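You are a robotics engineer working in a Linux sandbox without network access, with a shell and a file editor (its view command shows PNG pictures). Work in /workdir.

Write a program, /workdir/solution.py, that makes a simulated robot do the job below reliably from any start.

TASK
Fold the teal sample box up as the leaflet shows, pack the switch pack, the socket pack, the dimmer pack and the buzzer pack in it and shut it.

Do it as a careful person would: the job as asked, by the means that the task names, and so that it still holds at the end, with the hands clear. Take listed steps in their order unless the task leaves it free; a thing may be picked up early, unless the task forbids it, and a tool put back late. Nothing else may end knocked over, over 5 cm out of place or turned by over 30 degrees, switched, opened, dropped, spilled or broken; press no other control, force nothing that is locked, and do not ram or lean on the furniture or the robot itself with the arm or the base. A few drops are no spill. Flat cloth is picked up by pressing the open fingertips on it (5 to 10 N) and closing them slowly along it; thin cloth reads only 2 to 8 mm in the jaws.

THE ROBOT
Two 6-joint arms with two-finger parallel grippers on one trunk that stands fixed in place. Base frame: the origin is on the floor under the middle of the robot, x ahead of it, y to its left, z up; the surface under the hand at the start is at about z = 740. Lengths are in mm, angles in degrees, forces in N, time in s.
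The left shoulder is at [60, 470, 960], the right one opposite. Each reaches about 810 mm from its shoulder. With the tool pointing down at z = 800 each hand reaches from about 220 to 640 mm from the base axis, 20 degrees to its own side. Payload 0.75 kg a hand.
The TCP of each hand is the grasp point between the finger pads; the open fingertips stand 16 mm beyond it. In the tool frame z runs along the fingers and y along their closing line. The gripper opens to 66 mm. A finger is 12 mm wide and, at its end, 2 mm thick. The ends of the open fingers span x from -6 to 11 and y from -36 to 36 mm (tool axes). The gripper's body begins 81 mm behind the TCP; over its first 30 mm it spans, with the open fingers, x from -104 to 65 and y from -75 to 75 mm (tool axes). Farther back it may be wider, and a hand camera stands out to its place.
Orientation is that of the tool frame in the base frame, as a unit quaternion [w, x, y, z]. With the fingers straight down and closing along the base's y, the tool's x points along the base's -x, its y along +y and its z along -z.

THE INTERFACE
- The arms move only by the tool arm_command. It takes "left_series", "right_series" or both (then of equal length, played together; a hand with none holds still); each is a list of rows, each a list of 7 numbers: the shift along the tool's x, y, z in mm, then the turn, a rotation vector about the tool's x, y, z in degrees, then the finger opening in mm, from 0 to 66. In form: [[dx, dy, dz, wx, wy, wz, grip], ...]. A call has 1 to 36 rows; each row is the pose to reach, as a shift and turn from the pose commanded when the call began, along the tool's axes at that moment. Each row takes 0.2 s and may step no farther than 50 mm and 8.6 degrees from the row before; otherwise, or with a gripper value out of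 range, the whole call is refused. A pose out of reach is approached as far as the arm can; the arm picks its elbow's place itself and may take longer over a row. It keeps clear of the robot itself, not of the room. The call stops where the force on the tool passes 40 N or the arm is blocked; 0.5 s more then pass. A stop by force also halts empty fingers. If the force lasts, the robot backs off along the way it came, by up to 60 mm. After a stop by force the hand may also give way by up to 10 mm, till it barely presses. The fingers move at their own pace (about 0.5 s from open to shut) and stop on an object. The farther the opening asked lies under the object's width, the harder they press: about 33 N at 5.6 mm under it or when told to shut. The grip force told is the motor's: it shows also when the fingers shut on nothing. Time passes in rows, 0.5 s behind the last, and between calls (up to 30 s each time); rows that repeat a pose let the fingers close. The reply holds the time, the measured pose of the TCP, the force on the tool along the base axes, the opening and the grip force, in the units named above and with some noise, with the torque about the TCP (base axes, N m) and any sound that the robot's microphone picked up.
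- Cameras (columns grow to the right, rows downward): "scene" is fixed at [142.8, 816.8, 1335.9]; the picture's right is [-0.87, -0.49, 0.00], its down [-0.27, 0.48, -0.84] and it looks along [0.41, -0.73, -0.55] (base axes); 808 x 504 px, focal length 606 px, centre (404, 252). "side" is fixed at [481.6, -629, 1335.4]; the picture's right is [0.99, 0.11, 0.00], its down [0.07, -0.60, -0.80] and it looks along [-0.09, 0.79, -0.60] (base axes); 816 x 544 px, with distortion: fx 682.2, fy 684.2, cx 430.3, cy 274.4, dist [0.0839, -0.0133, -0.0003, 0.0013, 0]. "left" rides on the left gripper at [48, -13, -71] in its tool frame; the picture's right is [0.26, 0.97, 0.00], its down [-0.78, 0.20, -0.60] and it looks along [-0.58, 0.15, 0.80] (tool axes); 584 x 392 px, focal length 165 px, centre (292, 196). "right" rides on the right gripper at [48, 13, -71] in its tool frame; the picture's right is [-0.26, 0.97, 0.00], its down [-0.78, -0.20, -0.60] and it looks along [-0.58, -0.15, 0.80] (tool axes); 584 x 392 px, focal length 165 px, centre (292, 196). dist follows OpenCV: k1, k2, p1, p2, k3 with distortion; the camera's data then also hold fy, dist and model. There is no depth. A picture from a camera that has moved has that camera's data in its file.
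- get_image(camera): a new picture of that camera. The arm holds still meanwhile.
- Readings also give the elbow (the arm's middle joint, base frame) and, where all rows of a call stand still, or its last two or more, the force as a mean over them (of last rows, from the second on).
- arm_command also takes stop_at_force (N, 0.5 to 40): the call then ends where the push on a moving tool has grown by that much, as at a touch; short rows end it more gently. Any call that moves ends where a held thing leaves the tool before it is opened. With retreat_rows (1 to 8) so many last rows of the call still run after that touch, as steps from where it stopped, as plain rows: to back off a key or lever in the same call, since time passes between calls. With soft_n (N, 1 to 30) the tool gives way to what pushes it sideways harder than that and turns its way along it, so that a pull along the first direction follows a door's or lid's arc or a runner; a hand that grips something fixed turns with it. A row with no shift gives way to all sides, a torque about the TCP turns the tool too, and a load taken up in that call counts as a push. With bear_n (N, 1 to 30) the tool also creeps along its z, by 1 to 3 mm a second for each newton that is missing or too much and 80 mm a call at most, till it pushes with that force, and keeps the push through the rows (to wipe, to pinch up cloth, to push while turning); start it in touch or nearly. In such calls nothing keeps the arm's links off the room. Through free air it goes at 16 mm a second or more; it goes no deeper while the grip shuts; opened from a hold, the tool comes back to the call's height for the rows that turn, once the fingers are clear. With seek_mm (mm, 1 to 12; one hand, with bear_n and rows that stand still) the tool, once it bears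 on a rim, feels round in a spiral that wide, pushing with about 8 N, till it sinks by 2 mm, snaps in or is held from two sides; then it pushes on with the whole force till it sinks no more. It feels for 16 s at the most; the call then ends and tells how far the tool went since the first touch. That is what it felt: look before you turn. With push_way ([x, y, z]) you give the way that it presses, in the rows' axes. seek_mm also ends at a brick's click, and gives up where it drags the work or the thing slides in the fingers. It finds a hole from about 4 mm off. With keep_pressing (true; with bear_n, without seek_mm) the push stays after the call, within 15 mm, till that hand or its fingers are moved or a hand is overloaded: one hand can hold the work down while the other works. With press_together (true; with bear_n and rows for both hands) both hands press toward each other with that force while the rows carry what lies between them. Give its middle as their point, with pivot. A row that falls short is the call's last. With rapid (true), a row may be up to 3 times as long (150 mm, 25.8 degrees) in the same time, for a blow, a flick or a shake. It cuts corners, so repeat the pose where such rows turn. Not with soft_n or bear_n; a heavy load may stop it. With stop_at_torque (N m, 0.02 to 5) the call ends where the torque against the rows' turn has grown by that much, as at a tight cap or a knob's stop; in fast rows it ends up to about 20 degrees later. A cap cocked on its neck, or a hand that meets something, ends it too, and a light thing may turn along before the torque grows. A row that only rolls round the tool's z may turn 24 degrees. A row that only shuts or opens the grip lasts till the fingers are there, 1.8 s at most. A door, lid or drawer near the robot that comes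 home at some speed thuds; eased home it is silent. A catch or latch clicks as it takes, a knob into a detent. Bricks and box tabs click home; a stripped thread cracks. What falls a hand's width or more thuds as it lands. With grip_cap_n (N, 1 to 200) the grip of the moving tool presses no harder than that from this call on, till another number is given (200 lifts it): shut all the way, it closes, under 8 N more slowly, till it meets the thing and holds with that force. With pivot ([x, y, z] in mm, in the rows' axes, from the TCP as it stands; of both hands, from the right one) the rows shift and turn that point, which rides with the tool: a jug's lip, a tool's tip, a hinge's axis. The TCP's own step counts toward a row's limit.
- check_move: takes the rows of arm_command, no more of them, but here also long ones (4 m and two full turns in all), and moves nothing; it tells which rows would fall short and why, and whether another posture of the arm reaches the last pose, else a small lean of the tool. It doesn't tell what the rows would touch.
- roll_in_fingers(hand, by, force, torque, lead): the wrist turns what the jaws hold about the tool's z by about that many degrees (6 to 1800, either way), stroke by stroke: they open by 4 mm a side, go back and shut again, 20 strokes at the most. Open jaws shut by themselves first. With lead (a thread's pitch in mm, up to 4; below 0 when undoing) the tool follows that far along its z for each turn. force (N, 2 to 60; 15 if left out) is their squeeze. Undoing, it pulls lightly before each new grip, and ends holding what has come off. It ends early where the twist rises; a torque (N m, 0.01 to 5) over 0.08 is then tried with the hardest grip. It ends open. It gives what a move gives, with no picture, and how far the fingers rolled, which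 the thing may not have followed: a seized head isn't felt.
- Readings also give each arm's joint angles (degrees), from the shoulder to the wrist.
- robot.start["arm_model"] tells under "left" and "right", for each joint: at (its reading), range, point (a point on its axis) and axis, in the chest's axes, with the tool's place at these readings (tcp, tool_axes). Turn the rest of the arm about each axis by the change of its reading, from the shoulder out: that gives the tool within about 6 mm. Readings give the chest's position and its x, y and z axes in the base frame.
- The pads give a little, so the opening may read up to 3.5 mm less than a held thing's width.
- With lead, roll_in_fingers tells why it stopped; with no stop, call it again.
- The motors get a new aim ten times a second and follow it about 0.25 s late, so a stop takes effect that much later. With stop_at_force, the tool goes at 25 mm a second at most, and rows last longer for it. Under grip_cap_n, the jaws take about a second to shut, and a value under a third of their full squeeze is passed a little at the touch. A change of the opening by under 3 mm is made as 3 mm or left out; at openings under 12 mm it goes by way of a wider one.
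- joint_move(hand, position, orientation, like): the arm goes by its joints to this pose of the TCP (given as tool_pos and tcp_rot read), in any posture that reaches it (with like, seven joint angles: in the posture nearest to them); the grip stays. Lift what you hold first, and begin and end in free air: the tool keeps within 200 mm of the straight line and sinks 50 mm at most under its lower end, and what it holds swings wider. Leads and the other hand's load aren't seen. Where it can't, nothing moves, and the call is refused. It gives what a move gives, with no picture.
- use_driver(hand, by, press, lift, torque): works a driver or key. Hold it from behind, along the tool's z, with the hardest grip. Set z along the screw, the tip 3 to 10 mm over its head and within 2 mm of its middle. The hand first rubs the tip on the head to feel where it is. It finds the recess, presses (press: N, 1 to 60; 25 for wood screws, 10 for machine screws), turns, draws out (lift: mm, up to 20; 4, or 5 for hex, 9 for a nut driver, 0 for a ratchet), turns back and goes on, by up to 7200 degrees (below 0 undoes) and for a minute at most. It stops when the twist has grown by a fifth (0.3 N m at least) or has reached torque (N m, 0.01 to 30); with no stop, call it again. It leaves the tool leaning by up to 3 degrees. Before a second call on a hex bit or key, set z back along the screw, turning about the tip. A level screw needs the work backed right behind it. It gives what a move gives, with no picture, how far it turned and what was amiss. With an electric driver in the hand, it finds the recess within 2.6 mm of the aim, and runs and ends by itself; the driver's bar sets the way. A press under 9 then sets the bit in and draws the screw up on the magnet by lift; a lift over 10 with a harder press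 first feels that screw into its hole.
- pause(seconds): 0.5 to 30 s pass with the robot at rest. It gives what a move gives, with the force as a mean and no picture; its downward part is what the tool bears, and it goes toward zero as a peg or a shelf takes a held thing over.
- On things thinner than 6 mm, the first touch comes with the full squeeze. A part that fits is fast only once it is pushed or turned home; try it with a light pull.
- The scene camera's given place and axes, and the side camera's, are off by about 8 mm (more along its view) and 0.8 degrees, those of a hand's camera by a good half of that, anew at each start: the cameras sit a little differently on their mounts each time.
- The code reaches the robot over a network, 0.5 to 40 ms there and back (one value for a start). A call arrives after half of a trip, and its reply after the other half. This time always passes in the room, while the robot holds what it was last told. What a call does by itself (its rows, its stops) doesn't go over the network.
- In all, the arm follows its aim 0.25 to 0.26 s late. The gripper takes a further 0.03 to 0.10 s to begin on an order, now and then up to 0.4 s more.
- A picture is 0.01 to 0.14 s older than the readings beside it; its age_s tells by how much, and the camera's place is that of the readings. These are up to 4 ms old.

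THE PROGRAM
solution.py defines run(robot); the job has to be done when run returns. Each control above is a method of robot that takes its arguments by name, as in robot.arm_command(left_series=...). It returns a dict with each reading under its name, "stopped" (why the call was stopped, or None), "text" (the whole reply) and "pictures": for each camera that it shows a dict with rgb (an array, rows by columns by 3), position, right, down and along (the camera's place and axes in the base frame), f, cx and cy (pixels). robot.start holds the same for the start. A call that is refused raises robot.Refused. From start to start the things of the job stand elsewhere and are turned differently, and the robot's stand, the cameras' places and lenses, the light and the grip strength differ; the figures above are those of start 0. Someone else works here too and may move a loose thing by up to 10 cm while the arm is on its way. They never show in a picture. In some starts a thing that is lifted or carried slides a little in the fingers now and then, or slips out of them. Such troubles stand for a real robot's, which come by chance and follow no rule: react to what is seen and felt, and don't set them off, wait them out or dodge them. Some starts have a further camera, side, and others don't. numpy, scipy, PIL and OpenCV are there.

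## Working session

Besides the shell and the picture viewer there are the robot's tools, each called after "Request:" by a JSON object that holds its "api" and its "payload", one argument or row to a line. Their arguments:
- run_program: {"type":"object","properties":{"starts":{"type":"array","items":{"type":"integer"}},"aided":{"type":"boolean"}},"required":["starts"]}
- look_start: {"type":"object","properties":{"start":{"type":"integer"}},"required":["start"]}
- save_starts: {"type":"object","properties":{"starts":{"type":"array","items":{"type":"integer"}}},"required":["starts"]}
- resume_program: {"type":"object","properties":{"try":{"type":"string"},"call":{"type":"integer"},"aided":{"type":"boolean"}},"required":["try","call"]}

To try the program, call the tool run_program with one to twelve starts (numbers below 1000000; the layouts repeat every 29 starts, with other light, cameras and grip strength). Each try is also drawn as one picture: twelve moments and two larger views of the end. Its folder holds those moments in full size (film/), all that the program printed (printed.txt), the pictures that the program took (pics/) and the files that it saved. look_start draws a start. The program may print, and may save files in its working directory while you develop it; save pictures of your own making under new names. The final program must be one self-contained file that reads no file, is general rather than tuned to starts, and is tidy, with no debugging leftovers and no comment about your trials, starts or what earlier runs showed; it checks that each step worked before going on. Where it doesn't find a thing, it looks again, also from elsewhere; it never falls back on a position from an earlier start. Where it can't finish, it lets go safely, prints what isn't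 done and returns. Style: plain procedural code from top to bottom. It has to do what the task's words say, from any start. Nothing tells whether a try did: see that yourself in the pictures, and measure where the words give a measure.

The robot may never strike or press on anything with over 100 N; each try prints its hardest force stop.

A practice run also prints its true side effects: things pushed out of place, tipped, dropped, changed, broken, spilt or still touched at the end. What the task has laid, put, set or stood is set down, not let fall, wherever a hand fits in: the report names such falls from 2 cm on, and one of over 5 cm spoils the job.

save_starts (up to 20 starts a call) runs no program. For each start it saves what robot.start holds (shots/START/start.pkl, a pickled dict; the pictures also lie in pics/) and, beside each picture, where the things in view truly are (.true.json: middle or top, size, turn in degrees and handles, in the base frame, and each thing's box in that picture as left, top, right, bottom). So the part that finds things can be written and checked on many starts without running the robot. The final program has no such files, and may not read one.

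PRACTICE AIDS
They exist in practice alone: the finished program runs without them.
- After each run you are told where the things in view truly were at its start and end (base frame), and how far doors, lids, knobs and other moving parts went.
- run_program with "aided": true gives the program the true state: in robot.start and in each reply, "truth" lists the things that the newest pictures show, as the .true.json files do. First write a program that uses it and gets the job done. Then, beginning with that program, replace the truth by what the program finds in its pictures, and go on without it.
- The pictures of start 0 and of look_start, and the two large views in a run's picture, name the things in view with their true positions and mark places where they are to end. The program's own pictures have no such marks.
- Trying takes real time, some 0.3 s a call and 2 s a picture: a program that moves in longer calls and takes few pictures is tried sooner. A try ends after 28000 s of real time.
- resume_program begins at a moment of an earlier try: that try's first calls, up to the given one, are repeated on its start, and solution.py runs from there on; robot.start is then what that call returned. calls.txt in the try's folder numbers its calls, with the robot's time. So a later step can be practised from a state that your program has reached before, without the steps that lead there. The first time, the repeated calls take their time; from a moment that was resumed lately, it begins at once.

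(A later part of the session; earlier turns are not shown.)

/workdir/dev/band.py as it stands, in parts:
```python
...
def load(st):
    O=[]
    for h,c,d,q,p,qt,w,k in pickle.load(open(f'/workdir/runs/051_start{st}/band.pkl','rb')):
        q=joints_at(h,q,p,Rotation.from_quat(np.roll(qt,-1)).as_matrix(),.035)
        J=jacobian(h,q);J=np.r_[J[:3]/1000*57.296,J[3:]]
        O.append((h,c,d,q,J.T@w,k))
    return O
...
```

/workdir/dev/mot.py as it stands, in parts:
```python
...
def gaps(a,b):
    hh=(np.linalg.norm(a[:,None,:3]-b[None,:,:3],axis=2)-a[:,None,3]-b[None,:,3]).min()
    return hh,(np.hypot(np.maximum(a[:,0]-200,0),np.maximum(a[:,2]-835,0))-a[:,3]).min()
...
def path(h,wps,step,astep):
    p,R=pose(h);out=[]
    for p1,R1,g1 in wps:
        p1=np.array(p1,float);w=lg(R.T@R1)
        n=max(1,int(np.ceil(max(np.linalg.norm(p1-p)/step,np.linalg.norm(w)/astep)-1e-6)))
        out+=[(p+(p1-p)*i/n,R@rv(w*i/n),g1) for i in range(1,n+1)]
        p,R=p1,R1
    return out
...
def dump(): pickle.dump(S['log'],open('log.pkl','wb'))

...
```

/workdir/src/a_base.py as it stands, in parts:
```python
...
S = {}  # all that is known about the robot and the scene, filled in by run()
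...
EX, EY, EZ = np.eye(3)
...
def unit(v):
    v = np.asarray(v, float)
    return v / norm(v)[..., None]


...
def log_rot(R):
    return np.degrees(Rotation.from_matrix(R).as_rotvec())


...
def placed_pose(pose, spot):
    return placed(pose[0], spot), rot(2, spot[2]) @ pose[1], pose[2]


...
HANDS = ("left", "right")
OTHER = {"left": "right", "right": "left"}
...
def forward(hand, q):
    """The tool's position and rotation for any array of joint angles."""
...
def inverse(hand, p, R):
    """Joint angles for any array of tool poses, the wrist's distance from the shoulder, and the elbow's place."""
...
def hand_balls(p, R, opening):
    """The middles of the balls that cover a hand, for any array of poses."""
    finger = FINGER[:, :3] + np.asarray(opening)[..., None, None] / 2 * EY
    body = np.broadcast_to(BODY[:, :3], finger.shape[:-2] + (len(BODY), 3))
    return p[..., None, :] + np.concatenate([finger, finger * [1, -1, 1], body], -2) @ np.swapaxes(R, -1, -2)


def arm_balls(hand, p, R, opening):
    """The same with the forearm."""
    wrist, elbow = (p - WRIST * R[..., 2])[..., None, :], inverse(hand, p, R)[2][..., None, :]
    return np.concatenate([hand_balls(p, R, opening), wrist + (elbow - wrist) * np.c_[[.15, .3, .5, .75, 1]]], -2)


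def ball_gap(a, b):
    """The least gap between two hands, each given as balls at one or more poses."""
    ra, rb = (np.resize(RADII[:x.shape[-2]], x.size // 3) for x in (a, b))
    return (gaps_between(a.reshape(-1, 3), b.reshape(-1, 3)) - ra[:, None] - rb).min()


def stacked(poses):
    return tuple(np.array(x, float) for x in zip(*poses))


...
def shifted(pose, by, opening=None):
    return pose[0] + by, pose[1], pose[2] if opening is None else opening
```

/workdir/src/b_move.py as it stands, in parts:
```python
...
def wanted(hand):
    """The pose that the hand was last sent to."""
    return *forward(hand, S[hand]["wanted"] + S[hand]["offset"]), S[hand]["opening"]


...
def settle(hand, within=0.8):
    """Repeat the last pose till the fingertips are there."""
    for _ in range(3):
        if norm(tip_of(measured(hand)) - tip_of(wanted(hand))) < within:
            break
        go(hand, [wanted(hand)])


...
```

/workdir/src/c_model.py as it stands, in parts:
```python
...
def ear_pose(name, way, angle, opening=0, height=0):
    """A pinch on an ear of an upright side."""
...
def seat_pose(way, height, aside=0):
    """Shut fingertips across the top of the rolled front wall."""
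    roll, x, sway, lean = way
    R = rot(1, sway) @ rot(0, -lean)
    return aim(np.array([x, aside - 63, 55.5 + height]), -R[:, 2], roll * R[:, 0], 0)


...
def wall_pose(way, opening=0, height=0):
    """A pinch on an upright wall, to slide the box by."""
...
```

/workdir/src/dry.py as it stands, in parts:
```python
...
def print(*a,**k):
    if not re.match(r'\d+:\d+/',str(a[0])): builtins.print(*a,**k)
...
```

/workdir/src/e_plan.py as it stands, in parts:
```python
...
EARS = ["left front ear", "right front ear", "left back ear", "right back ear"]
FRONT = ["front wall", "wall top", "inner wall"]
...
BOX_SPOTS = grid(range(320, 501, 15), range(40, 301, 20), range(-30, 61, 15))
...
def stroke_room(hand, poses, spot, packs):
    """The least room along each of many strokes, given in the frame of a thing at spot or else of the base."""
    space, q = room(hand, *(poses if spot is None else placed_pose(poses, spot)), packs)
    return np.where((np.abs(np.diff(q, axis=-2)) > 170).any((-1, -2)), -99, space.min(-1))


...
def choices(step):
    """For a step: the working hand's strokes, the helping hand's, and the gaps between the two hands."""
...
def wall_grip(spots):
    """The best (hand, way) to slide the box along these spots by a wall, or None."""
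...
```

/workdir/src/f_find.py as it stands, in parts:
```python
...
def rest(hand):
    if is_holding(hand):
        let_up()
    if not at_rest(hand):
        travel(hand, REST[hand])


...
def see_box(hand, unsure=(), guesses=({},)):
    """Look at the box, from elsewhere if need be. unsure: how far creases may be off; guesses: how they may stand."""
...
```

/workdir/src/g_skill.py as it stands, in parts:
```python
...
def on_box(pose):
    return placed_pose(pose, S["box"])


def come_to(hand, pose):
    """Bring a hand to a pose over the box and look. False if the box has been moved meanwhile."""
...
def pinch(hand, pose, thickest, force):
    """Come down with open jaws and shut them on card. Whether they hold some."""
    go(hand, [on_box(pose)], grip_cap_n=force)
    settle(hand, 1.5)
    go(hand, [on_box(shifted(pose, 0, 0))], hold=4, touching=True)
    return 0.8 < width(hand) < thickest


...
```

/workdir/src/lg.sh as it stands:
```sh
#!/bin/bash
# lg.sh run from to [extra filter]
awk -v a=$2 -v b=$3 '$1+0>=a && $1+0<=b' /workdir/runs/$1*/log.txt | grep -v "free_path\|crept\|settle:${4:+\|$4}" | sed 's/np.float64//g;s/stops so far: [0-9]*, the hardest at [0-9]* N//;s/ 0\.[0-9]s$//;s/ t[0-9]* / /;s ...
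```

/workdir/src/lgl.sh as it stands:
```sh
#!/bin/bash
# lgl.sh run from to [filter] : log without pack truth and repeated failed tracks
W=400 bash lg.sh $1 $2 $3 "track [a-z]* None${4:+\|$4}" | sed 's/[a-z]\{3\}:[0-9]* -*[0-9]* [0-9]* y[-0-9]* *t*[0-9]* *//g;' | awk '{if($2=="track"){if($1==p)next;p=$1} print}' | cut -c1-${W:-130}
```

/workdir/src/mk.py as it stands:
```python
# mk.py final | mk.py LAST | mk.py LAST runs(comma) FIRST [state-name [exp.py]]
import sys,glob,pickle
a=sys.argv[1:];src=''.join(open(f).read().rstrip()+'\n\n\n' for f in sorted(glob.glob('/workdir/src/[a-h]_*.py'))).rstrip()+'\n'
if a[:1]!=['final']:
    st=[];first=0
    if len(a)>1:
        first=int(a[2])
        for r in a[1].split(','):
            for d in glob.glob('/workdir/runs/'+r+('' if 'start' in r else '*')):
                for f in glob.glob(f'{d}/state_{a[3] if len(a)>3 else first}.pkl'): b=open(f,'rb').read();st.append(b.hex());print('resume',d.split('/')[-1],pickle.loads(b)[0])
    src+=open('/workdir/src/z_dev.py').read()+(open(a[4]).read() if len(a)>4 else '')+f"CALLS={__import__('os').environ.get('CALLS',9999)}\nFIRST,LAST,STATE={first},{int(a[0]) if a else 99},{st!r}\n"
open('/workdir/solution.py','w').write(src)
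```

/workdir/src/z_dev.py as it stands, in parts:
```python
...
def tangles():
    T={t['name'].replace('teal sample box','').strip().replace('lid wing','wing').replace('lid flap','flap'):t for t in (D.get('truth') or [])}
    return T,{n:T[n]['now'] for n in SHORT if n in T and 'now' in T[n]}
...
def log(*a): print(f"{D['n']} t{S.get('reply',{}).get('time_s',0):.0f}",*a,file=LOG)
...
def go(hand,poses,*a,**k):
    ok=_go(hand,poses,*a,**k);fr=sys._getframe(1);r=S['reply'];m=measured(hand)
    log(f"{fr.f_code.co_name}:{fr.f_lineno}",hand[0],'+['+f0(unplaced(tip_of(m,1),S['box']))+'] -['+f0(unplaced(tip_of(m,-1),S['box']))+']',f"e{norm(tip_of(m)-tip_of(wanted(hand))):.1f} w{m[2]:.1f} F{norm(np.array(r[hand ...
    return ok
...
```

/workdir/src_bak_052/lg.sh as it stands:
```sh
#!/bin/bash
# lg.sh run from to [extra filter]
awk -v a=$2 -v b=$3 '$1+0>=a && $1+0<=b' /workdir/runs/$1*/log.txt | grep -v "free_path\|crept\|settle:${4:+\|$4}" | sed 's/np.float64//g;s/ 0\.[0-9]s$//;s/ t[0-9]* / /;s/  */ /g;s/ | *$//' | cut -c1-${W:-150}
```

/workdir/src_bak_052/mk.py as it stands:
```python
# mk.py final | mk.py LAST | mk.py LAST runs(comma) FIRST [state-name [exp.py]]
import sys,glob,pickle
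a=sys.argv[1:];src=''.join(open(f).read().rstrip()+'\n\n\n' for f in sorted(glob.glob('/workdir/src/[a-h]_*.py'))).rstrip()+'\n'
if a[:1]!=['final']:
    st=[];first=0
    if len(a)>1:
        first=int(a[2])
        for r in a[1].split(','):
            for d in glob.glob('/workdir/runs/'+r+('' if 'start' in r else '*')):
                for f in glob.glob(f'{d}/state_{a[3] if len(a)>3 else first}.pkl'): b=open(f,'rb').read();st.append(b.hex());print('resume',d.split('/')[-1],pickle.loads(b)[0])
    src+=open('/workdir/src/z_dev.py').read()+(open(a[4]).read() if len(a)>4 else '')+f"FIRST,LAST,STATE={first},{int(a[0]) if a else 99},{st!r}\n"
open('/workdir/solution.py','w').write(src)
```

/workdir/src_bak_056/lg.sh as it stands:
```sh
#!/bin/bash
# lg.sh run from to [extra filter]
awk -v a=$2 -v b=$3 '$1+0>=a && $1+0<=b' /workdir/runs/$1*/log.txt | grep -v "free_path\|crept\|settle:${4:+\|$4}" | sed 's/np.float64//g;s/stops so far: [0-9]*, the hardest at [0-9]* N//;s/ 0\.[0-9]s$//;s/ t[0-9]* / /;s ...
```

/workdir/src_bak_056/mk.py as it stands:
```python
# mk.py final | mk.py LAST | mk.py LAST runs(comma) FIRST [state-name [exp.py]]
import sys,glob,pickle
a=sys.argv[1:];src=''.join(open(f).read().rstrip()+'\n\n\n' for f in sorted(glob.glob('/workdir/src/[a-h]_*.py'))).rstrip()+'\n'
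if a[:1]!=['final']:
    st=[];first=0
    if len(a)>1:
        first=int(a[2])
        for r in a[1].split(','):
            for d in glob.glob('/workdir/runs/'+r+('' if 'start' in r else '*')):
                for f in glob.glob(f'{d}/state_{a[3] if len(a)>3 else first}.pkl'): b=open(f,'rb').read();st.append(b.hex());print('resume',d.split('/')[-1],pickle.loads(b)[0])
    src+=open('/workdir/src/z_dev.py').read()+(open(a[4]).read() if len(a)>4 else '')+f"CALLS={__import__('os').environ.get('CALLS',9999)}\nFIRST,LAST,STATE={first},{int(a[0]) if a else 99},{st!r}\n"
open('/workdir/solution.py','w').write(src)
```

```bash
cd /workdir/src; W=170 bash lgl.sh 057_start5 345 470 'free_path\|settle\|travel'
```

```text
345 track right d[-0.4 -0.4 0.4] at 350.0 120.1 -0.8 n173 s0.84 FW=42/42~0.4
345 plan_for roll ('right', (1, -44, -10), ((0, 15, 3.0), 60, 25, 0))
346 roll_over:1760 r +[-45 -140 61] -[-40 -171 34] e0.9 w40.9 F11
347 roll_over:1762 r +[-42 -43 68] -[-38 -73 41] e2.5 w40.9 F14 | LS=79 LF=90 RF=90 FW=90 WT=4 IW=71 
348 bear:335 r +[-42 -43 58] -[-39 -76 37] e2.7 w38.4 F14 | LF=91 FW=88 WT=6 IW=91 
350 bear:335 r +[-42 -41 55] -[-40 -71 41] e6.2 w33.6 F10 | LS=80 LF=94 RF=91 FW=90 WT=7 IW=94 
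351 bear:335 r +[-42 -41 55] -[-40 -71 41] e6.2 w33.3 F7
352 bear:335 r +[-42 -41 54] -[-40 -72 41] e5.7 w33.6 F7 | IW=95 
353 bear:335 r +[-42 -41 54] -[-40 -72 40] e5.2 w33.6 F8 | LF=93 IW=97 
354 bear:335 r +[-43 -43 50] -[-41 -73 36] e1.0 w33.6 F9 | LS=82 LF=89 RF=89 FW=89 IW=105 
355 bear:335 r +[-44 -45 47] -[-43 -71 41] e6.1 w26.6 F19 | 348 117 y-1 z1 t0 LF=91 RF=91 FW=91 WT=10 IW=110 
356 bear:335 r +[-44 -45 47] -[-43 -70 41] e5.9 w26.3 F18
357 bear:335 r +[-44 -45 46] -[-43 -70 41] e5.7 w26.3 F19 | LS=82 WT=11 
358 bear:335 r +[-44 -45 46] -[-43 -70 40] e5.3 w26.3 F21 | IW=111 
359 bear:335 r +[-44 -45 46] -[-43 -70 40] e5.0 w26.0 F16
360 roll_over:1768 r +[-43 -40 72] -[-40 -71 52] e7.8 w37.2 F18 | 348 118 y-1 z2 t0 LS=81 LF=89 RF=89 FW=88 WT=2 IW=68 
361 bear:335 r +[-43 -42 67] -[-39 -73 47] e10.3 w37.5 F7 | 348 119 y-1 z1 t0 FW=84 WT=3 IW=80 
362 bear:335 r +[-43 -43 60] -[-39 -74 40] e3.2 w37.2 F5 | LF=88 RF=88 FW=82 WT=5 IW=94 
363 bear:335 r +[-43 -43 57] -[-41 -73 42] e7.6 w33.9 F15 | LF=91 FW=85 IW=96 
364 bear:335 r +[-43 -43 56] -[-40 -74 42] e6.9 w34.2 F12 | IW=98 
365 bear:335 r +[-43 -44 53] -[-41 -75 39] e3.6 w34.2 F11 | 348 119 y-1 z2 t0 LS=83 LF=88 WT=7 IW=104 
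367 bear:335 r +[-43 -50 37] -[-42 -76 31] e4.5 w27.2 F10 | 348 117 y0 z1 t0 LS=87 RS=87 LF=90 RF=90 FW=90 WT=10 IW=131 
368 bear:335 r +[-43 -50 35] -[-43 -75 34] e1.5 w24.6 F19 | 348 116 y0 z1 t0 WT=12 
369 bear:335 r +[-43 -51 33] -[-43 -73 32] e4.4 w22.4 F14 | 348 115 y0 z1 t0 WT=14 
370 squeeze_shut:1775 r +[-43 -62 29] -[-43 -73 29] e2.7 w10.9 F18 | LS=88 RS=88 WT=45 IW=126 
371 squeeze_shut:1778 r +[-44 -62 15] -[-44 -77 15] e9.9 w15.4 F21 | 347 111 y1 z1 t0 WT=46 IW=124 
372 squeeze_shut:1775 r +[-44 -67 13] -[-44 -75 13] e11.3 w8.1 F16 | 348 113 y0 z2 t0 WT=58 IW=121 
373 seat_tabs:1787 r +[-44 -67 13] -[-44 -76 13] e0.2 w8.4 F26 | WT=59 IW=120 
374 let_up:1305 l +[8 25 84] -[8 25 84] e8.2 w0.0 F9 | BW=-0 
376 seat_tabs:1795 l +[60 -69 64] -[60 -69 64] e0.9 w0.0 F27
377 seat_tabs:1797 l +[61 -71 57] -[61 -71 57] e4.9 w0.0 F7 | 348 112 y0 z2 t1 WT=61 IW=119 
378 seat_tabs:1800 l +[61 -71 57] -[61 -71 57] e4.6 w0.0 F28 | 348 111 y0 z2 t1 
379 seat_tabs:1800 l +[61 -70 57] -[61 -70 57] e4.5 w0.0 F30 | 348 111 y0 z2 t0 
380 seat_tabs:1800 l +[61 -70 56] -[61 -70 56] e4.1 w0.0 F34 | WT=65 IW=115 
381 seat_tabs:1803 r +[-45 -68 7] -[-45 -84 8] e5.8 w16.2 F14 | 346 110 y2 z1 t0 WT=70 IW=107 
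382 seat_tabs:1804 l +[60 -67 64] -[60 -67 64] e2.6 w0.0 F10 | 346 106 y2 z2 t0 WT=60 IW=113 
383 seat_tabs:1807 l +[91 -47 129] -[91 -47 129] e2.2 w0.0 F32
385 roll_front:1832 r +[-45 -69 7] -[-45 -85 8] e0.4 w16.0 F13
386 roll_front:1833 r +[-43 -46 92] -[-43 -102 93] e10.4 w56.0 F7 | 346 112 y1 z2 t0 LS=81 RS=82 LF=84 RF=86 FW=52 WT=36 IW=74 
387 track right d[-3.3 -5.3 1.6] at 346.7 114.8 0.7 n73 s0.87 LF=89/84
387 plan_for roll ('right', (1, -44, -10), ((0, 15, 3.0), 60, 25, 0))
390 track left d[-0.3 0.7 0.8] at 346.4 115.5 1.5 n66 s0.94 LF=89/84 LB=92/88
391 hold_down:1627 l +[-2 11 10] -[-2 11 10] e0.3 w0.0 F13
392 hold_down:1630 l +[-2 11 5] -[-2 11 5] e1.1 w0.0 F25 | 346 112 y1 z1 t0 
394 track right d[-2.4 -3.8 -1.7] at 344.0 111.7 -0.2 n120 s0.70 LS=86/81 LF=89/84
395 roll_over:1760 r +[-44 -141 61] -[-39 -171 34] e1.0 w39.8 F10
396 roll_over:1762 r +[-42 -44 67] -[-37 -73 41] e2.5 w40.0 F17 | LF=98 RF=88 FW=82 WT=33 IW=68 
397 bear:335 r +[-43 -45 57] -[-40 -76 37] e3.0 w37.5 F15 | LF=90 FW=80 IW=72 
399 bear:335 r +[-43 -39 52] -[-40 -68 38] e5.5 w32.5 F4 | LS=85 RS=84 LF=102 RF=99 FW=89 WT=30 IW=78 
400 bear:335 r +[-44 -47 47] -[-43 -74 41] e6.3 w28.3 F17 | 346 113 y1 z1 t0 LF=89 RF=89 FW=87 WT=38 IW=89 
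401 bear:335 r +[-45 -45 42] -[-44 -72 36] e1.6 w28.3 F11 | WT=43 IW=93 
402 bear:335 r +[-45 -45 38] -[-45 -69 38] e4.8 w24.4 F18 | RS=85 FW=88 IW=97 
403 bear:335 r +[-44 -47 37] -[-44 -68 36] e9.0 w21.3 F19 | WT=44 IW=102 
405 bear:335 r +[-44 -49 33] -[-44 -69 32] e4.7 w20.4 F14 | 346 112 y1 z1 t0 LS=86 RS=86 WT=48 IW=107 
406 squeeze_shut:1775 r +[-44 -59 30] -[-44 -67 30] e3.1 w7.8 F12 | 346 113 y1 z2 t0 LS=88 RS=88 FW=90 WT=59 IW=121 
407 seat_tabs:1787 r +[-44 -59 30] -[-44 -67 30] e0.0 w8.1 F23
408 let_up:1305 l +[10 27 84] -[10 27 84] e8.2 w0.0 F8 | 346 113 y1 z2 t1 WT=60 IW=119 
410 seat_tabs:1795 l +[62 -62 65] -[62 -62 65] e2.5 w0.0 F8
414 seat_tabs:1797 l +[59 -61 56] -[59 -61 56] e4.1 w0.0 F23 | 346 112 y1 z3 t1 
415 seat_tabs:1800 l +[59 -61 56] -[59 -61 56] e4.0 w0.0 F18 | 346 112 y1 z4 t2 WT=62 IW=117 
416 seat_tabs:1800 l +[59 -61 56] -[59 -61 56] e3.5 w0.0 F31 | 346 112 y1 z3 t1 WT=66 IW=114 
417 seat_tabs:1800 l +[59 -61 55] -[59 -61 55] e0.0 w0.0 F19 | 345 111 y1 z3 t1 LS=89 RS=89 WT=81 IW=100 heard: click, click STOP stopped in row 2 (left hand): the force 
418 seat_tabs:1804 l +[64 -62 78] -[64 -62 78] e12.4 w0.0 F8 | 345 111 y1 z2 t1 
419 seat_tabs:1807 l +[91 -42 134] -[91 -42 134] e5.7 w0.0 F32 | 346 111 y1 z2 t1 
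421 roll_front:1832 r +[-43 -57 32] -[-43 -66 31] e4.9 w9.0 F7 | 348 113 y0 z5 t1 WT=79 IW=102 
422 roll_front:1833 r +[-44 -32 116] -[-43 -88 114] e12.8 w56.0 F8 | 347 113 y0 z2 t0 WT=77 
423 track right d[4.3 6.0 0.3] at 348.3 117.7 0.1 n71 s0.97 
423 STEP 7 fold the back wall up
424 track right d[-0.0 -1.9 -0.0] at 348.2 115.8 0.1 n71 s0.97 LB=87/88~0.9 RB=87/85~8.0
426 track right d[-0.7 -1.6 0.6] at 347.5 114.2 0.7 n150 s0.91 LB=85/88~1.0 RB=83/85~1.0
426 plan_for right back ear ('left', (1, 0), ((-55, -158, 3.0), 0, 20, 0))
428 track right d[2.3 1.3 -1.4] at 349.8 115.5 -0.8 n40 s0.98 
429 hold_down:1627 r +[-61 -156 12] -[-61 -156 12] e3.1 w0.0 F6
431 hold_down:1630 r +[-61 -162 3] -[-61 -162 3] e4.9 w0.0 F24
433 track left d[-1.0 -0.3 1.1] at 348.7 115.3 0.3 n83 s0.99 
434 fold_ear:1727 l +[44 88 71] -[40 53 71] e2.3 w35.0 F7
435 pinch:1501 l +[46 87 27] -[42 52 27] e0.5 w35.0 F5
436 pinch:1503 l +[44 71 26] -[44 70 26] e0.9 w1.7 F1 | RB=84 
437 fold_ear:1730 l +[76 25 26] -[78 25 26] e1.4 w1.7 F19 | 371 89 y17 z3 t1 RB=151 BW=1 
438 fold_ear:1732 l +[44 67 27] -[44 65 27] e1.6 w1.7 F18 | 379 84 y22 z2 t0 RB=66 BW=-1 
439 fold_ear:1734 l +[45 86 98] -[43 50 97] e1.4 w35.8 F10 | 379 85 y22 z2 t0 RB=68 
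440 track left d[32.0 -27.5 22.4] at 380.7 87.8 22.7 n96 s0.97 RB=68/68~0.5
441 let_up:1305 r +[-122 -89 79] -[-122 -89 79] e0.8 w0.0 F9
441 plan_for right back ear ('left', (1, 0), ((0, -158, 3.0), 210, 20, 180))
445 track right d[-3.4 0.6 -0.2] at 377.4 88.3 22.5 n150 s0.93 
446 hold_down:1627 r +[-0 -150 11] -[7 -163 11] e1.7 w14.6 F5
450 hold_down:1630 r +[-0 -158 3] -[-0 -158 3] e5.4 w0.0 F24
451 fold_ear:1727 l +[52 95 72] -[39 62 72] e3.1 w35.8 F6
452 pinch:1501 l +[55 99 26] -[42 66 26] e2.2 w35.8 F5
455 pinch:1503 l +[47 81 28] -[46 80 28] e1.3 w1.7 F9 | 380 85 y23 z2 t0 
457 fold_ear:1730 l +[76 24 27] -[77 24 27] e1.3 w1.7 F20 | 440 74 y59 z2 t1 RB=134 BW=0 
458 fold_ear:1732 l +[41 68 28] -[41 66 28] e2.1 w1.7 F18 | 442 73 y59 z2 t0 RB=52 
459 fold_ear:1734 l +[42 85 96] -[41 50 97] e1.9 w35.8 F9 | RB=68 
460 track left d[66.1 -11.2 36.8] at 443.4 77.1 59.3 n74 s0.88 RB=69/68~0.7
460 better_spot ([], [array([335., 140., 15.])]) 5.0s
461 let_up:1305 r +[-127 -62 78] -[-127 -62 78] e0.7 w0.0 F18
464 track right d[1.5 1.0 -0.3] at 444.9 78.1 59.0 n42 s1.00 
465 slide_box:1576 r +[-25 -48 67] -[-25 -85 67] e1.4 w36.1 F7
466 pinch:1501 r +[-25 -47 17] -[-25 -83 17] e0.6 w36.1 F8
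467 pinch:1503 r +[-27 -60 17] -[-27 -69 17] e2.1 w8.4 F13 | 441 74 y59 z2 t0 IW=103 
468 slide_box:1578 r +[-64 98 19] -[-70 92 19] e1.8 w8.4 F23 | 334 136 y15 z4 t0 BW=-1 
469 slide_box:1582 r +[-23 -51 94] -[-23 -82 94] e2.4 w30.5 F7 | 334 136 y15 z2 t0 WT=75 
470 track right d[0.4 0.3 -0.3] at 336.1 139.2 15.0 n43 s0.93 
470 plan_for right back ear ('left', (1, 0), ((-55, -158, 3.0), 0, 20, 180)) 5.2s
```

```bash
cd /workdir/src; W=170 bash lgl.sh 057_start5 471 545 'free_path\|settle'; grep -h "^235 " ../runs/057_start4/log.txt | cut -c1-400; grep -n "^235\|^ *235" ../runs/057_start4/calls.txt | cut -c1-600
```

```text
471 travel:1284 r +[-59 -158 81] -[-59 -158 81] e1.9 w0.0 F21
472 track right d[-4.1 0.6 -0.1] at 332.0 139.9 14.9 n70 s0.71 
473 hold_down:1627 r +[-61 -159 7] -[-61 -159 7] e3.3 w0.0 F7
475 hold_down:1630 r +[-61 -161 3] -[-61 -161 3] e4.1 w0.0 F20
476 travel:1284 l +[54 98 92] -[40 65 92] e0.7 w35.8 F13
477 track left d[1.0 -1.8 -0.1] at 333.0 138.1 14.8 n83 s0.91 
478 fold_ear:1727 l +[53 97 73] -[40 63 73] e1.5 w35.8 F6
479 pinch:1501 l +[52 98 26] -[39 65 26] e1.3 w35.8 F7
480 pinch:1503 l +[47 84 26] -[46 82 26] e1.6 w1.7 F6 | 333 137 y15 z2 t0 
482 fold_ear:1730 l +[74 27 25] -[76 27 25] e4.5 w1.7 F15 | 443 129 y80 z2 t0 RB=105 
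483 fold_ear:1732 l +[41 69 28] -[41 67 28] e2.3 w1.7 F16 | 443 125 y78 z3 t1 RB=24 
484 fold_ear:1734 l +[42 87 96] -[41 51 96] e2.8 w36.1 F9 | 443 127 y78 z2 t0 RB=55 
486 travel:1284 l +[29 45 150] -[-31 16 150] e1.0 w66.1 F9
487 track left d[112.0 -10.7 62.1] at 445.0 127.4 76.8 n106 s0.68 RB=84/55~7.8 LW=12/0 RW=52/0
488 travel:1284 l +[22 48 95] -[-24 12 126] e0.8 w66.1 F7
489 track left d[-1.7 3.4 1.7] at 443.3 130.8 78.5 n88 s0.72 RB=55/55~0.3
490 let_up:1305 r +[-174 81 82] -[-174 81 82] e4.4 w0.0 F7
490 plan_for right back ear ('left', (-1, 22), ((-55, 160, 3.0), 210, 20, 180))
491 travel:1284 l +[207 192 236] -[142 179 236] e2.2 w66.1 F12
492 travel:1284 r +[-50 162 81] -[-50 162 81] e1.6 w0.0 F29
493 track right d[-0.2 -2.0 -1.1] at 443.1 128.8 77.4 n58 s0.88 
494 hold_down:1627 r +[-50 162 11] -[-50 162 11] e1.2 w0.0 F7
495 hold_down:1630 r +[-53 162 5] -[-53 162 5] e2.8 w0.0 F24
496 travel:1284 l +[41 75 90] -[62 105 90] e1.9 w36.1 F14
497 track left d[0.9 0.3 0.9] at 444.0 129.2 78.3 n105 s0.86 
498 fold_ear:1727 l +[41 75 72] -[62 104 72] e0.8 w36.1 F6
499 pinch:1501 l +[41 75 28] -[62 105 28] e0.9 w36.1 F6
500 pinch:1503 l +[51 89 27] -[51 90 27] e0.6 w1.7 F16
502 fold_ear:1730 l +[66 31 29] -[61 33 29] e14.8 w5.3 F21 | 443 127 y78 z6 t3 RB=147 BW=3 
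503 fold_ear:1732 l +[43 66 28] -[43 68 28] e0.6 w1.7 F16 | 443 127 y78 z2 t0 RB=88 BW=-0 
504 fold_ear:1734 l +[44 49 94] -[45 86 94] e3.3 w36.4 F10 | RB=80 
505 track left d[0.6 1.1 0.3] at 444.6 130.3 78.6 n127 s0.91 RB=79/80~0.5
505 plan_for right back ear ('left', (-1, 22), ((-55, 160, 3.0), 210, 20, 180))
506 fold_ear:1727 l +[40 57 74] -[47 93 74] e1.8 w36.4 F9
507 pinch:1501 l +[41 55 26] -[48 90 26] e1.8 w36.4 F6
510 pinch:1503 l +[43 74 28] -[43 75 28] e1.6 w1.7 F7 | RB=78 
512 fold_ear:1730 l +[66 30 30] -[62 32 30] e14.4 w5.0 F19 | 443 127 y78 z6 t4 RB=149 BW=4 
513 fold_ear:1732 l +[42 67 29] -[42 68 29] e1.8 w1.7 F13 | 443 127 y78 z2 t0 RB=88 BW=0 
514 fold_ear:1734 l +[43 49 97] -[44 85 97] e0.7 w35.8 F9 | RB=83 
515 track left d[0.1 0.6 0.1] at 444.7 130.9 78.7 n110 s0.81 RB=82/83~0.5
515 better_spot ([], [array([455., 140., 15.])])
516 let_up:1305 r +[-62 158 78] -[-62 158 78] e0.4 w0.0 F25
517 travel:1284 r +[-458 61 237] -[-523 47 236] e2.7 w65.8 F11
518 travel:1284 l +[1 -82 81] -[1 -46 82] e2.4 w35.8 F29
519 track left d[1.3 1.1 -0.0] at 446.0 132.1 78.7 n39 s0.89 
520 slide_box:1576 l +[-1 -83 69] -[-1 -48 68] e1.4 w35.8 F9
521 pinch:1501 l +[1 -83 18] -[1 -47 18] e0.9 w35.8 F7
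522 pinch:1503 l +[1 -70 17] -[1 -61 17] e1.8 w8.4 F18 | 444 127 y78 z2 t0 IW=105 
523 slide_box:1578 l +[-52 -40 17] -[-44 -36 17] e2.4 w8.4 F29 | 452 137 y15 z2 t0 
524 slide_box:1582 l +[2 -80 91] -[2 -50 92] e2.5 w30.5 F9 | WT=74 
525 track left d[-4.1 -1.2 0.1] at 452.7 139.7 15.0 n41 s0.85 
525 plan_for tip up ('left', (1, 0, 0), None)
527 travel:1284 l +[1 -49 88] -[1 -83 88] e1.8 w34.4 F32
528 track left d[0.4 -0.7 0.5] at 453.1 139.0 15.5 n88 s0.88 
529 tip_tray:1852 l +[-0 -49 65] -[-0 -83 65] e1.5 w34.4 F16
530 pinch:1501 l +[0 -48 18] -[0 -83 18] e2.4 w34.4 F10
532 pinch:1503 l +[0 -62 17] -[0 -70 17] e1.0 w8.1 F17 | 452 136 y15 z2 t0 IW=106 
533 tip_tray:1857 l +[2 96 133] -[2 97 142] e7.1 w8.4 F18 | 431 210 y14 z73 t93 LB=90 RB=90 BW=91 
534 tip_tray:1857 l +[-1 -24 93] -[-1 -30 98] e1.6 w8.1 F16 | 444 150 y15 z44 t37 LB=89 RB=84 WT=72 IW=109 BW=37 
535 tip_tray:1859 l +[-0 31 145] -[-1 4 165] e0.9 w33.6 F15 | 447 138 y15 z40 t34 LS=84 RS=83 LF=85 RF=86 RB=82 FW=54 WT=43 IW=70 BW=35 
537 travel:1284 l +[26 51 149] -[-27 12 150] e1.6 w65.8 F20 | 447 138 y15 z41 t35 
538 track left d[-0.4 -5.8 -1.0] at 452.7 133.3 14.5 n67 s0.56 LS=89/84 RS=89/83 LF=90/85 RF=90/86 FW=90/54 WT=76/43 IW=103/70
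538 STEP 8 fold the lid's wings and flap
538 plan_for left wing ('left', (1, 0), None)
539 travel:1284 l +[-57 196 93] -[-122 196 92] e3.6 w65.8 F14
540 track left d[-0.5 -0.9 0.6] at 449.0 130.2 14.7 n117 s0.78 LS=89/84 LF=90/85 IW=103/70
541 lever:1662 l +[-58 196 14] -[-124 196 12] e1.4 w65.8 F7
542 lever:1667 l +[-58 197 7] -[-124 196 4] e1.1 w65.8 F7
235 t374 fold_ear:1730 l +[59 -100 26] -[61 -101 26] e77.5 w1.9 F32 | RS=90 RF=36 FW=-1 left hand out of reach, approached as far as the arm can: row 2 (row 2: the arm would meet 
235:235 374.5 s arm_command
```

```bash
cd /workdir/src; grep -h "out of reach" ../runs/05[67]*/log.txt | sed 's/.*\(left\|right\) hand out/\1 out/' | cut -c1-200 | sort | uniq -c; grep -c "" ../runs/057_start4/printed.txt; ls ../runs/057_start4 | head -40; python3 - <<'E'
import sys,pickle,numpy as np
sys.path.insert(0,'/workdir/src')
src=''.join(open(f).read()+'\n\n' for f in sorted(__import__('glob').glob('/workdir/src/[a-h]_*.py')))
exec(src)
np.set_printoptions(precision=1,suppress=True,linewidth=200)
n,s=pickle.load(open('/workdir/runs/057_start4/state_3.pkl','rb'));S.update(s)
S['box']=np.array([368.2,99.9,-28.1])
for a in range(0,173,12):
    p,R,o=on_box(ear_pose('right front ear',(-1,12),a));print(a,inverse('left',p,R)[:2],p)
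E
```

```text
      4 left out of reach, approached as far as the arm can: row 1 (row 1: the arm would meet 
      1 left out of reach, approached as far as the arm can: row 2 (row 2: the arm would meet 
2
calls.txt
film
film.png
log.txt
obs.pkl
pics
printed.txt
solution.py
state_1.pkl
state_2.pkl
state_3.pkl
state_4.pkl
state_5.pkl
state_6.pkl
state_7.pkl
state_lift_front1.pkl
state_roll_over1.pkl
state_roll_over2.pkl
state_roll_over3.pkl
state_roll_over4.pkl
state_seat_tabs1.pkl
state_seat_tabs2.pkl
state_seat_tabs3.pkl
state_seat_tabs4.pkl
state_squeeze_shut1.pkl
state_squeeze_shut2.pkl
state_squeeze_shut3.pkl
state_squeeze_shut4.pkl
0 (array([ 52.5,  61.6,  42.6,  11.5,  71.2, 111.1]), np.float64(583.3317136794626)) [395.8 -28.9 781.9]
12 (array([52.4, 62. , 41.6, 12.2, 74.1, 99.2]), np.float64(584.633654000949)) [389.7 -24.8 781.9]
24 (array([52.4, 62.5, 40.6, 12.3, 77.1, 87.5]), np.float64(585.9969153840834)) [384.7 -19.6 781.9]
36 (array([52.4, 63. , 39.6, 11.9, 80. , 76. ]), np.float64(587.3617004169644)) [380.8 -13.4 781.9]
48 (array([52.5, 63.6, 38.6, 11.1, 82.9, 64.5]), np.float64(588.6685554128499)) [378.3  -6.5 781.9]
60 (array([52.5, 64. , 37.6,  9.8, 85.5, 53. ]), np.float64(589.8609310132858)) [377.3   0.7 781.9]
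72 (array([52.6, 64.5, 36.8,  8.1, 87.7, 41.5]), np.float64(590.8875530667087)) [377.8   8.  781.9]
84 (array([52.7, 64.8, 36. ,  6.1, 89.5, 30. ]), np.float64(591.7045185248514)) [379.8  15.1 781.9]
96 (array([52.8, 65.1, 35.5,  3.8, 90.8, 18.4]), np.float64(592.2770498163317)) [383.3  21.5 781.9]
108 (array([53. , 65.2, 35.3,  1.4, 91.4,  6.7]), np.float64(592.5808584824006)) [388.   27.1 781.9]
120 (array([53.1, 65.2, 35.2, -1. , 91.5, -4.9]), np.float64(592.6030839641368)) [393.8  31.6 781.9]
132 (array([ 53.2,  65.1,  35.5,  -3.5,  90.9, -16.6]), np.float64(592.342786189572)) [400.3  34.8 781.9]
144 (array([ 53.3,  64.9,  35.9,  -5.7,  89.7, -28.2]), np.float64(591.8109814588012)) [407.4  36.5 781.9]
156 (array([ 53.5,  64.5,  36.6,  -7.8,  88. , -39.7]), np.float64(591.0302208809576)) [414.7  36.8 781.9]
168 (array([ 53.5,  64.1,  37.5,  -9.5,  85.8, -51.2]), np.float64(590.0337202906722)) [421.9  35.5 781.9]
```

```bash
cd /workdir/runs; for r in 056_start16 056_start19 056_start6 056_start9 057_start0 057_start2 057_start5; do echo "== $r"; awk '/click/{f=1} f' $r/log.txt | grep -v " track " | grep "WT=\|IW=\|click" | sed 's/ t[0-9]* / /; s/+\[.*\] e/e/' | awk '{printf "%s %s %s", $1,$2,$5; for(i=6;i<=NF;i++) if($i~/^(WT|IW|FW)=|click/) printf " %s",$i; printf "; "}' | cut -c1-900; echo; done; grep -h -A12 "tabs\|went" 057_start0/printed.txt | head -20
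```

```text
== 056_start16
395 seat_tabs:1801 w0.0 WT=85 IW=96 click, click; 400 roll_front:1834 w56.5 WT=83; 409 pinch:1504 w8.6 IW=98; 411 slide_box:1583 w30.6 WT=81; 420 pinch:1504 w8.3 IW=100; 422 tip_tray:1856 w8.3 WT=79 IW=102; 423 tip_tray:1858 w34.2 WT=77; 537 pinch:1504 w8.3 IW=103; 539 tip_tray:1858 w34.2 WT=76; 

== 056_start19
396 seat_tabs:1801 w0.0 FW=90 WT=81 IW=100 click, click; 401 roll_front:1834 w55.4 WT=80; 409 pinch:1504 w8.4 IW=101; 411 slide_box:1583 w30.5 WT=78; 420 pinch:1504 w8.2 IW=102; 422 tip_tray:1856 w8.4 WT=76 IW=104; 423 tip_tray:1858 w34.3 WT=74; 557 pinch:1504 w8.2 IW=106; 676 hold_down:1631 w0.0 WT=73; 

== 056_start6
410 seat_tabs:1801 w0.0 WT=82 IW=99 click, click; 417 roll_front:1834 w55.7 FW=90 WT=81; 427 pinch:1504 w8.5 IW=100; 429 slide_box:1583 w30.6 WT=79; 438 pinch:1504 w8.3 IW=101; 440 tip_tray:1856 w8.3 WT=78 IW=103; 441 tip_tray:1858 w34.2 WT=76; 593 pinch:1504 w8.3 IW=104; 725 travel:1285 w60.2 WT=75; 

== 056_start9
423 seat_tabs:1804 w16.0 WT=86 IW=94 click, click; 440 pinch:1504 w8.4 WT=85 IW=95; 442 slide_box:1583 w30.4 WT=83; 450 pinch:1504 w8.4 IW=97; 452 tip_tray:1856 w8.4 WT=81 IW=100; 453 tip_tray:1858 w34.2 FW=90 WT=79; 459 pinch:1504 w8.4 IW=101; 461 tip_tray:1858 w34.2 WT=78; 604 pinch:1504 w8.2 IW=102; 606 tip_tray:1858 w34.2 WT=77; 

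== 057_start0
468 seat_tabs:1800 w0.0 WT=83 IW=98 click, click; 473 roll_front:1833 w55.6 FW=90 WT=82; 483 slide_box:1582 w30.4 WT=80 IW=99; 490 pinch:1503 w8.2 IW=101; 491 tip_tray:1857 w8.4 FW=90 WT=79; 492 tip_tray:1857 w8.2 WT=76 IW=104; 493 tip_tray:1859 w34.4 WT=75; 619 pinch:1503 w8.2 IW=105; 

== 057_start2
460 seat_tabs:1800 w0.0 WT=80 IW=100 click, click; 465 roll_front:1833 w56.3 FW=90 WT=79; 474 pinch:1503 w8.4 IW=101; 476 slide_box:1582 w30.4 WT=78; 483 pinch:1503 w8.4 IW=103; 485 tip_tray:1857 w8.2 WT=75 IW=106; 486 tip_tray:1859 w34.2 WT=73; 

== 057_start5
417 seat_tabs:1800 w0.0 WT=81 IW=100 click, click; 421 roll_front:1832 w9.0 WT=79 IW=102; 422 roll_front:1833 w56.0 WT=77; 467 pinch:1503 w8.4 IW=103; 469 slide_box:1582 w30.5 WT=75; 522 pinch:1503 w8.4 IW=105; 524 slide_box:1582 w30.5 WT=74; 532 pinch:1503 w8.1 IW=106; 534 tip_tray:1857 w8.1 WT=72 IW=109; 535 tip_tray:1859 w33.6 FW=54 WT=43 IW=70; 688 pinch:1501 w35.6 FW=48 WT=47 IW=67; 689 settle:327 w34.2 FW=44 WT=52 IW=62; 690 pinch:1503 w2.0 FW=8 WT=22 IW=72; 692 tip_tray:1859 w33.9 FW=19 WT=35 IW=60; 
```

```bash
cd /workdir; cat runs/057_start5/pics/$(ls runs/057_start5/pics | grep -i true | tail -1) 2>/dev/null | head -c 1500; ls runs/057_start5/pics | tail -5; python3 - <<'E'
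import pickle,json,glob
f=sorted(glob.glob('/workdir/shots/0/pics/*scene*.true.json')+glob.glob('/workdir/shots/0/*scene*.true.json'))
print(f)
d=json.load(open(f[0]));
for t in (d if isinstance(d,list) else d.get('things',d)):
    print(str(t)[:260])
E
```

```text
770_left.png
771_scene.json
771_scene.png
772_side.json
772_side.png
['/workdir/shots/0/pics/000_scene.true.json']
{'name': 'teal sample box', 'centre': [437.0, 186.0, 741.0], 'size': [168.0, 138.0, 3.0], 'yaw': -22.0, 'tilt': 0, 'foot_top_z': [740.0, 743.0], 'box': [374, 285, 520, 385]}
{'name': 'switch pack', 'centre': [524.0, -194.0, 755.0], 'size': [54.0, 42.0, 30.0], 'yaw': -146.0, 'tilt': 0, 'foot_top_z': [740.0, 770.0], 'box': [477, 189, 509, 213]}
{'name': 'teal sample box inside', 'top': [438.0, 188.0, 743.0], 'size': [141.0, 101.0], 'yaw': -22.0}
{'name': 'socket pack', 'centre': [400.0, -72.0, 755.0], 'size': [54.0, 42.0, 30.0], 'yaw': 160.0, 'tilt': 0, 'foot_top_z': [740.0, 770.0], 'box': [511, 230, 553, 265]}
{'name': 'dimmer pack', 'centre': [495.0, -100.0, 755.0], 'size': [54.0, 42.0, 30.0], 'yaw': -83.0, 'tilt': 0, 'foot_top_z': [740.0, 770.0], 'box': [472, 210, 503, 242]}
{'name': 'buzzer pack', 'centre': [597.0, -123.0, 755.0], 'size': [54.0, 42.0, 30.0], 'yaw': 86.0, 'tilt': 0, 'foot_top_z': [740.0, 770.0], 'box': [427, 192, 460, 222]}
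{'name': 'teal sample box front wall', 'centre': [402.0, 99.0, 741.0], 'moves': 'turns', 'axis': [-0.93, 0.37, 0.0], 'pivot': [411.0, 122.0, 741.0], 'now': -0.0, 'shut_open': [90.0, 0.0], 'box': [443, 274, 544, 341]}
{'name': 'teal sample box wall top', 'centre': [391.0, 72.0, 741.0], 'moves': 'turns', 'axis': [-0.93, 0.37, 0.0], 'pivot': [393.0, 76.0, 741.0], 'now': -0.0, 'shut_open': [90.0, 0.0], 'box': [468, 274, 545, 326]}
{'name': 'teal sample box left front ear', 'centre': [301.0, 139.0, 741.0], 'handles': [[301.0, 114.0, 741.0]], 'moves': 'turns', 'axis': [-0.93, 0.37, 0.0], 'pivot': [311.0, 166.0, 741.0], 'now': -0.0, 'shut_open': [90.0, 0.0], 'box': [520, 326, 566, 360]}
{'name': 'teal sample box left side', 'centre': [336.0, 227.0, 741.0], 'moves': 'turns', 'axis': [0.37, 0.93, 0.0], 'pivot': [359.0, 218.0, 741.0], 'now': -0.0, 'shut_open': [90.0, 0.0], 'box': [449, 342, 545, 406]}
{'name': 'teal sample box inner wall', 'centre': [381.0, 46.0, 741.0], 'handles': [[375.0, 31.0, 741.0]], 'moves': 'turns', 'axis': [-0.93, 0.37, 0.0], 'pivot': [390.0, 69.0, 741.0], 'now': 0.0, 'shut_open': [90.0, 0.0], 'box': [470, 264, 564, 324]}
{'name': 'teal sample box right front ear', 'centre': [503.0, 57.0, 741.0], 'handles': [[490.0, 38.0, 741.0]], 'moves': 'turns', 'axis': [-0.93, 0.37, 0.0], 'pivot': [514.0, 84.0, 741.0], 'now': -0.0, 'shut_open': [90.0, 0.0], 'box': [423, 263, 467, 285]}
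{'name': 'teal sample box right side', 'centre': [539.0, 145.0, 741.0], 'moves': 'turns', 'axis': [-0.37, -0.93, 0.0], 'pivot': [515.0, 155.0, 741.0], 'now': -0.0, 'shut_open': [90.0, 0.0], 'box': [356, 272, 441, 318]}
{'name': 'teal sample box back wall', 'centre': [473.0, 273.0, 741.0], 'moves': 'turns', 'axis': [0.93, -0.37, 0.0], 'pivot': [463.0, 250.0, 741.0], 'now': -0.0, 'shut_open': [90.0, 0.0], 'box': [345, 319, 447, 402]}
{'name': 'teal sample box left back ear', 'centre': [371.0, 314.0, 741.0], 'handles': [[389.0, 330.0, 741.0]], 'moves': 'turns', 'axis': [0.93, -0.37, 0.0], 'pivot': [360.0, 288.0, 741.0], 'now': 0.0, 'shut_open': [90.0, 0.0], 'box': [417, 384, 474, 422]}
{'name': 'teal sample box right back ear', 'centre': [574.0, 232.0, 741.0], 'handles': [[578.0, 254.0, 741.0]], 'moves': 'turns', 'axis': [0.93, -0.37, 0.0], 'pivot': [564.0, 206.0, 741.0], 'now': 0.0, 'shut_open': [90.0, 0.0], 'box': [329, 303, 374, 333]}
```

```bash
cd /workdir/src
cat > /tmp/exp1.py <<'E'

def pick_seat(x):
    best=[]
    for hand in HANDS:
        for way in itertools.product((1,-1),(x,),(0,14,-14),(0,12)):
            sp=stroke_room(hand,stacked([seat_pose(way,0),seat_pose(way,40)]),S['box'],())
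            best.append((min(sp,20)-abs(way[2])/8-way[3]/4,hand,way))
    return max(best)[1:]
def xpress(x,forces):
    hand,way=pick_seat(x);rest(OTHER[hand]);log('press',hand,way)
    come_to(hand,seat_pose(way,40))
    above,top=(on_box(seat_pose(way,h)) for h in (8,-3))
    go(hand,[above]);settle(hand,1.2);go(hand,[top],step=4,touching=True)
    for f in forces:
        go(hand,[top],push=-f*EZ,hold=2);log(' F',f,[round(tangles()[1].get(n,0),1) for n in FRONT])
    go(hand,[shifted(above,3*EZ),shifted(above,40*EZ)]);log(' off',[round(tangles()[1].get(n,0),1) for n in FRONT])
def xpinch(force,h,x=0):
    hand,way=wall_grip(S['box'][None]);way=(way[0],x,*way[2:]);rest(OTHER[hand])
    come_to(hand,wall_pose(way,36,65));go(hand,[on_box(wall_pose(way,36,50))])
    pinch(hand,wall_pose(way,36,h),12,force);log(' pinched',force,h,x,[round(tangles()[1].get(n,0),1) for n in FRONT])
    go(hand,[wanted(hand)],hold=20,touching=True);log(' held',[round(tangles()[1].get(n,0),1) for n in FRONT])
    go(hand, [on_box(wall_pose(way, 30, h+height)) for height in (0, 0, 0, 45, 60)]);log(' off',[round(tangles()[1].get(n,0),1) for n in FRONT])
def probe():
    rng=np.random.default_rng(1);out=[]
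    for h in HANDS: rest(h)
    while len(out)<160:
        step=rng.choice(EARS+['seat','seat','roll']);working,helping,gaps,_=choices(step)
        i,j=rng.integers(len(working[0])),rng.integers(len(helping[0]))
        if not -15<gaps[i,j]<25: continue
        spot=BOX_SPOTS[rng.integers(len(BOX_SPOTS))];hand=HANDS[rng.integers(2)]
        A,B=[x[i] for x in working[1]],[x[j] for x in helping[1]]
        if min(stroke_room(hand,A,spot,()),stroke_room(OTHER[hand],B,spot,()))<5: continue
        b=placed_pose([x[0] for x in B],spot);bb=arm_balls(OTHER[hand],*b)
        poses=[placed_pose([x[k] for x in A],spot) for k in range(len(A[0]))]
        a=min(poses,key=lambda a:ball_gap(arm_balls(hand,*a),bb))
        if ball_gap(arm_balls(hand,*a),bb)<-25: continue
        d=unit((hand_balls(*a)[8:].mean(0)-hand_balls(*b)[8:].mean(0))*[1,1,0])
        if stroke_room(hand,stacked([shifted(a,d*s) for s in (70,0,-50)]),None,())<-5: continue
        seq={hand:[shifted(a,d*s) for s in np.linspace(70,-50,31)],OTHER[hand]:[b]*31}
        ser={}
        for h in HANDS:
            p0,R0=forward(h,S[h]['command'])
            ser[h+'_series']=[[*((p-p0)@R0),*log_rot(R0.T@R),float(o)] for p,R,o in seq[h]]
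        try: t=S['robot'].check_move(**ser)['text']
        except Exception as e: t='EXC '+repr(e)
        out.append((step,hand,seq,t))
    pickle.dump(out,open('probe.pkl','wb'))
def experiment():
    see_box('right')
    xpress(0,(7,14,20,27))
    for f,h,x in ((200,0,0),(12,0,0),(25,20,0),(12,0,45),(200,0,45),(200,-8,0)): xpinch(f,h,x)
    xpress(45,(7,14,20,27));xpress(-45,(14,27))
    probe()
E
python3 mk.py 13 057_start5 7 7 /tmp/exp1.py
```

```text
resume 057_start5 423
```

Request:
{"api": "resume_program", "payload": {
  "try": "057_start5",
  "call": 423,
  "aided": true
}}

```text
start 5: the program ran to its end; ended at 823 s after 230 calls; force stops 4, the hardest at 41 N; side effects: none; picture: runs/058_start5/film.png
truly, at the start (base frame, mm): teal sample box middle [436.0, 237.0, 741.0], turned -8.0 degrees; switch pack middle [529.0, -136.0, 755.0], turned 66.0 degrees; teal sample box inside top [436.0, 238.0, 743.0], turned -8.0 degrees; socket pack middle [390.0, -95.0, 755.0], turned 142.0 degrees; dimmer pack middle [362.0, -213.0, 755.0], turned -118.0 degrees; buzzer pack middle [455.0, -179.0, 755.0], turned -106.0 degrees; teal sample box left front ear middle [314.0, 159.0, 741.0], turned to -0.0 degrees (shut 90.0, open 0.0); teal sample box inner wall middle [414.0, 88.0, 741.0], turned to -0.0 degrees (shut 90.0, open 0.0); teal sample box wall top middle [418.0, 115.0, 741.0], turned to -0.0 degrees (shut 90.0, open 0.0); teal sample box front wall middle [422.0, 143.0, 741.0], turned to -0.0 degrees (shut 90.0, open 0.0); teal sample box left side middle [328.0, 253.0, 741.0], turned to -0.0 degrees (shut 90.0, open 0.0); teal sample box right front ear middle [530.0, 127.0, 741.0], turned to -0.0 degrees (shut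 90.0, open 0.0); teal sample box left back ear middle [342.0, 345.0, 741.0], turned to 0.0 degrees (shut 90.0, open 0.0); teal sample box back wall middle [450.0, 330.0, 741.0], turned to -0.0 degrees (shut 90.0, open 0.0); teal sample box right side middle [544.0, 221.0, 741.0], turned to -0.0 degrees (shut 90.0, open 0.0)
truly, at the end (base frame, mm): teal sample box middle [348.0, 112.0, 742.0], turned 0.0 degrees; switch pack middle [529.0, -136.0, 755.0], turned 66.0 degrees; teal sample box inside top [348.0, 114.0, 743.0], turned 0.0 degrees; socket pack middle [390.0, -95.0, 755.0], turned 142.0 degrees; dimmer pack middle [362.0, -213.0, 755.0], turned -118.0 degrees; buzzer pack middle [455.0, -179.0, 755.0], turned -106.0 degrees; teal sample box left lid wing middle [250.0, 299.0, 742.0], turned to 0.1 degrees (shut 90.0, open 0.0); teal sample box lid flap middle [349.0, 380.0, 742.0], turned to 0.2 degrees (shut 90.0, open 0.0); teal sample box lid middle [349.0, 295.0, 741.0], turned to 0.2 degrees (shut 90.0, open 0.0); teal sample box left back ear middle [292.0, 179.0, 767.0], turned to 87.5 degrees (shut 90.0, open 0.0); teal sample box back wall middle [348.0, 206.0, 742.0], turned to -0.2 degrees (shut 90.0, open 0.0); teal sample box right lid wing middle [447.0, 298.0, 742.0], turned to 0.1 degrees (shut 90.0, open 0.0); teal sample box right back ear middle [404.0, 180.0, 767.0], turned to 85.0 degrees (shut 90.0, open 0.0); teal sample box left side middle [263.0, 112.0, 767.0], turned to 89.3 degrees (shut 90.0, open 0.0); teal sample box right side middle [432.0, 111.0, 767.0], turned to 89.3 degrees (shut 90.0, open 0.0); teal sample box wall top middle [347.0, 46.0, 792.0], turned to 89.7 degrees (shut 90.0, open 0.0)
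truly, parts that move: teal sample box left front ear turns from 90 (shut) to 0 (open) degrees: -0 at the start, -9.3 to 156.2 on the way, 89.6 at the end; teal sample box inner wall turns from 90 (shut) to 0 (open) degrees: -0 at the start, -0 to 131.2 on the way, 89.4 at the end; teal sample box wall top turns from 90 (shut) to 0 (open) degrees: -0 at the start, -0.2 to 90.5 on the way, 89.7 at the end; teal sample box front wall turns from 90 (shut) to 0 (open) degrees: -0 at the start, -17.4 to 91.3 on the way, 89.4 at the end; teal sample box left side turns from 90 (shut) to 0 (open) degrees: -0 at the start, -0 to 139.7 on the way, 89.3 at the end; teal sample box right front ear turns from 90 (shut) to 0 (open) degrees: -0 at the start, -19.7 to 156.8 on the way, 89.6 at the end; teal sample box left back ear turns from 90 (shut) to 0 (open) degrees: 0 at the start, -9.3 to 159.5 on the way, 87.5 at the end; teal sample box back wall turns from 90 (shut) to 0 (open) degrees: -0 at the start, -1.1 to 2.7 on the way, -0.2 at the end
cpu 9 LS=89 RS=89 LB=88 RB=85 WT=90 BW=-0 LID=0 LW=0 RW=0 FL=0
```

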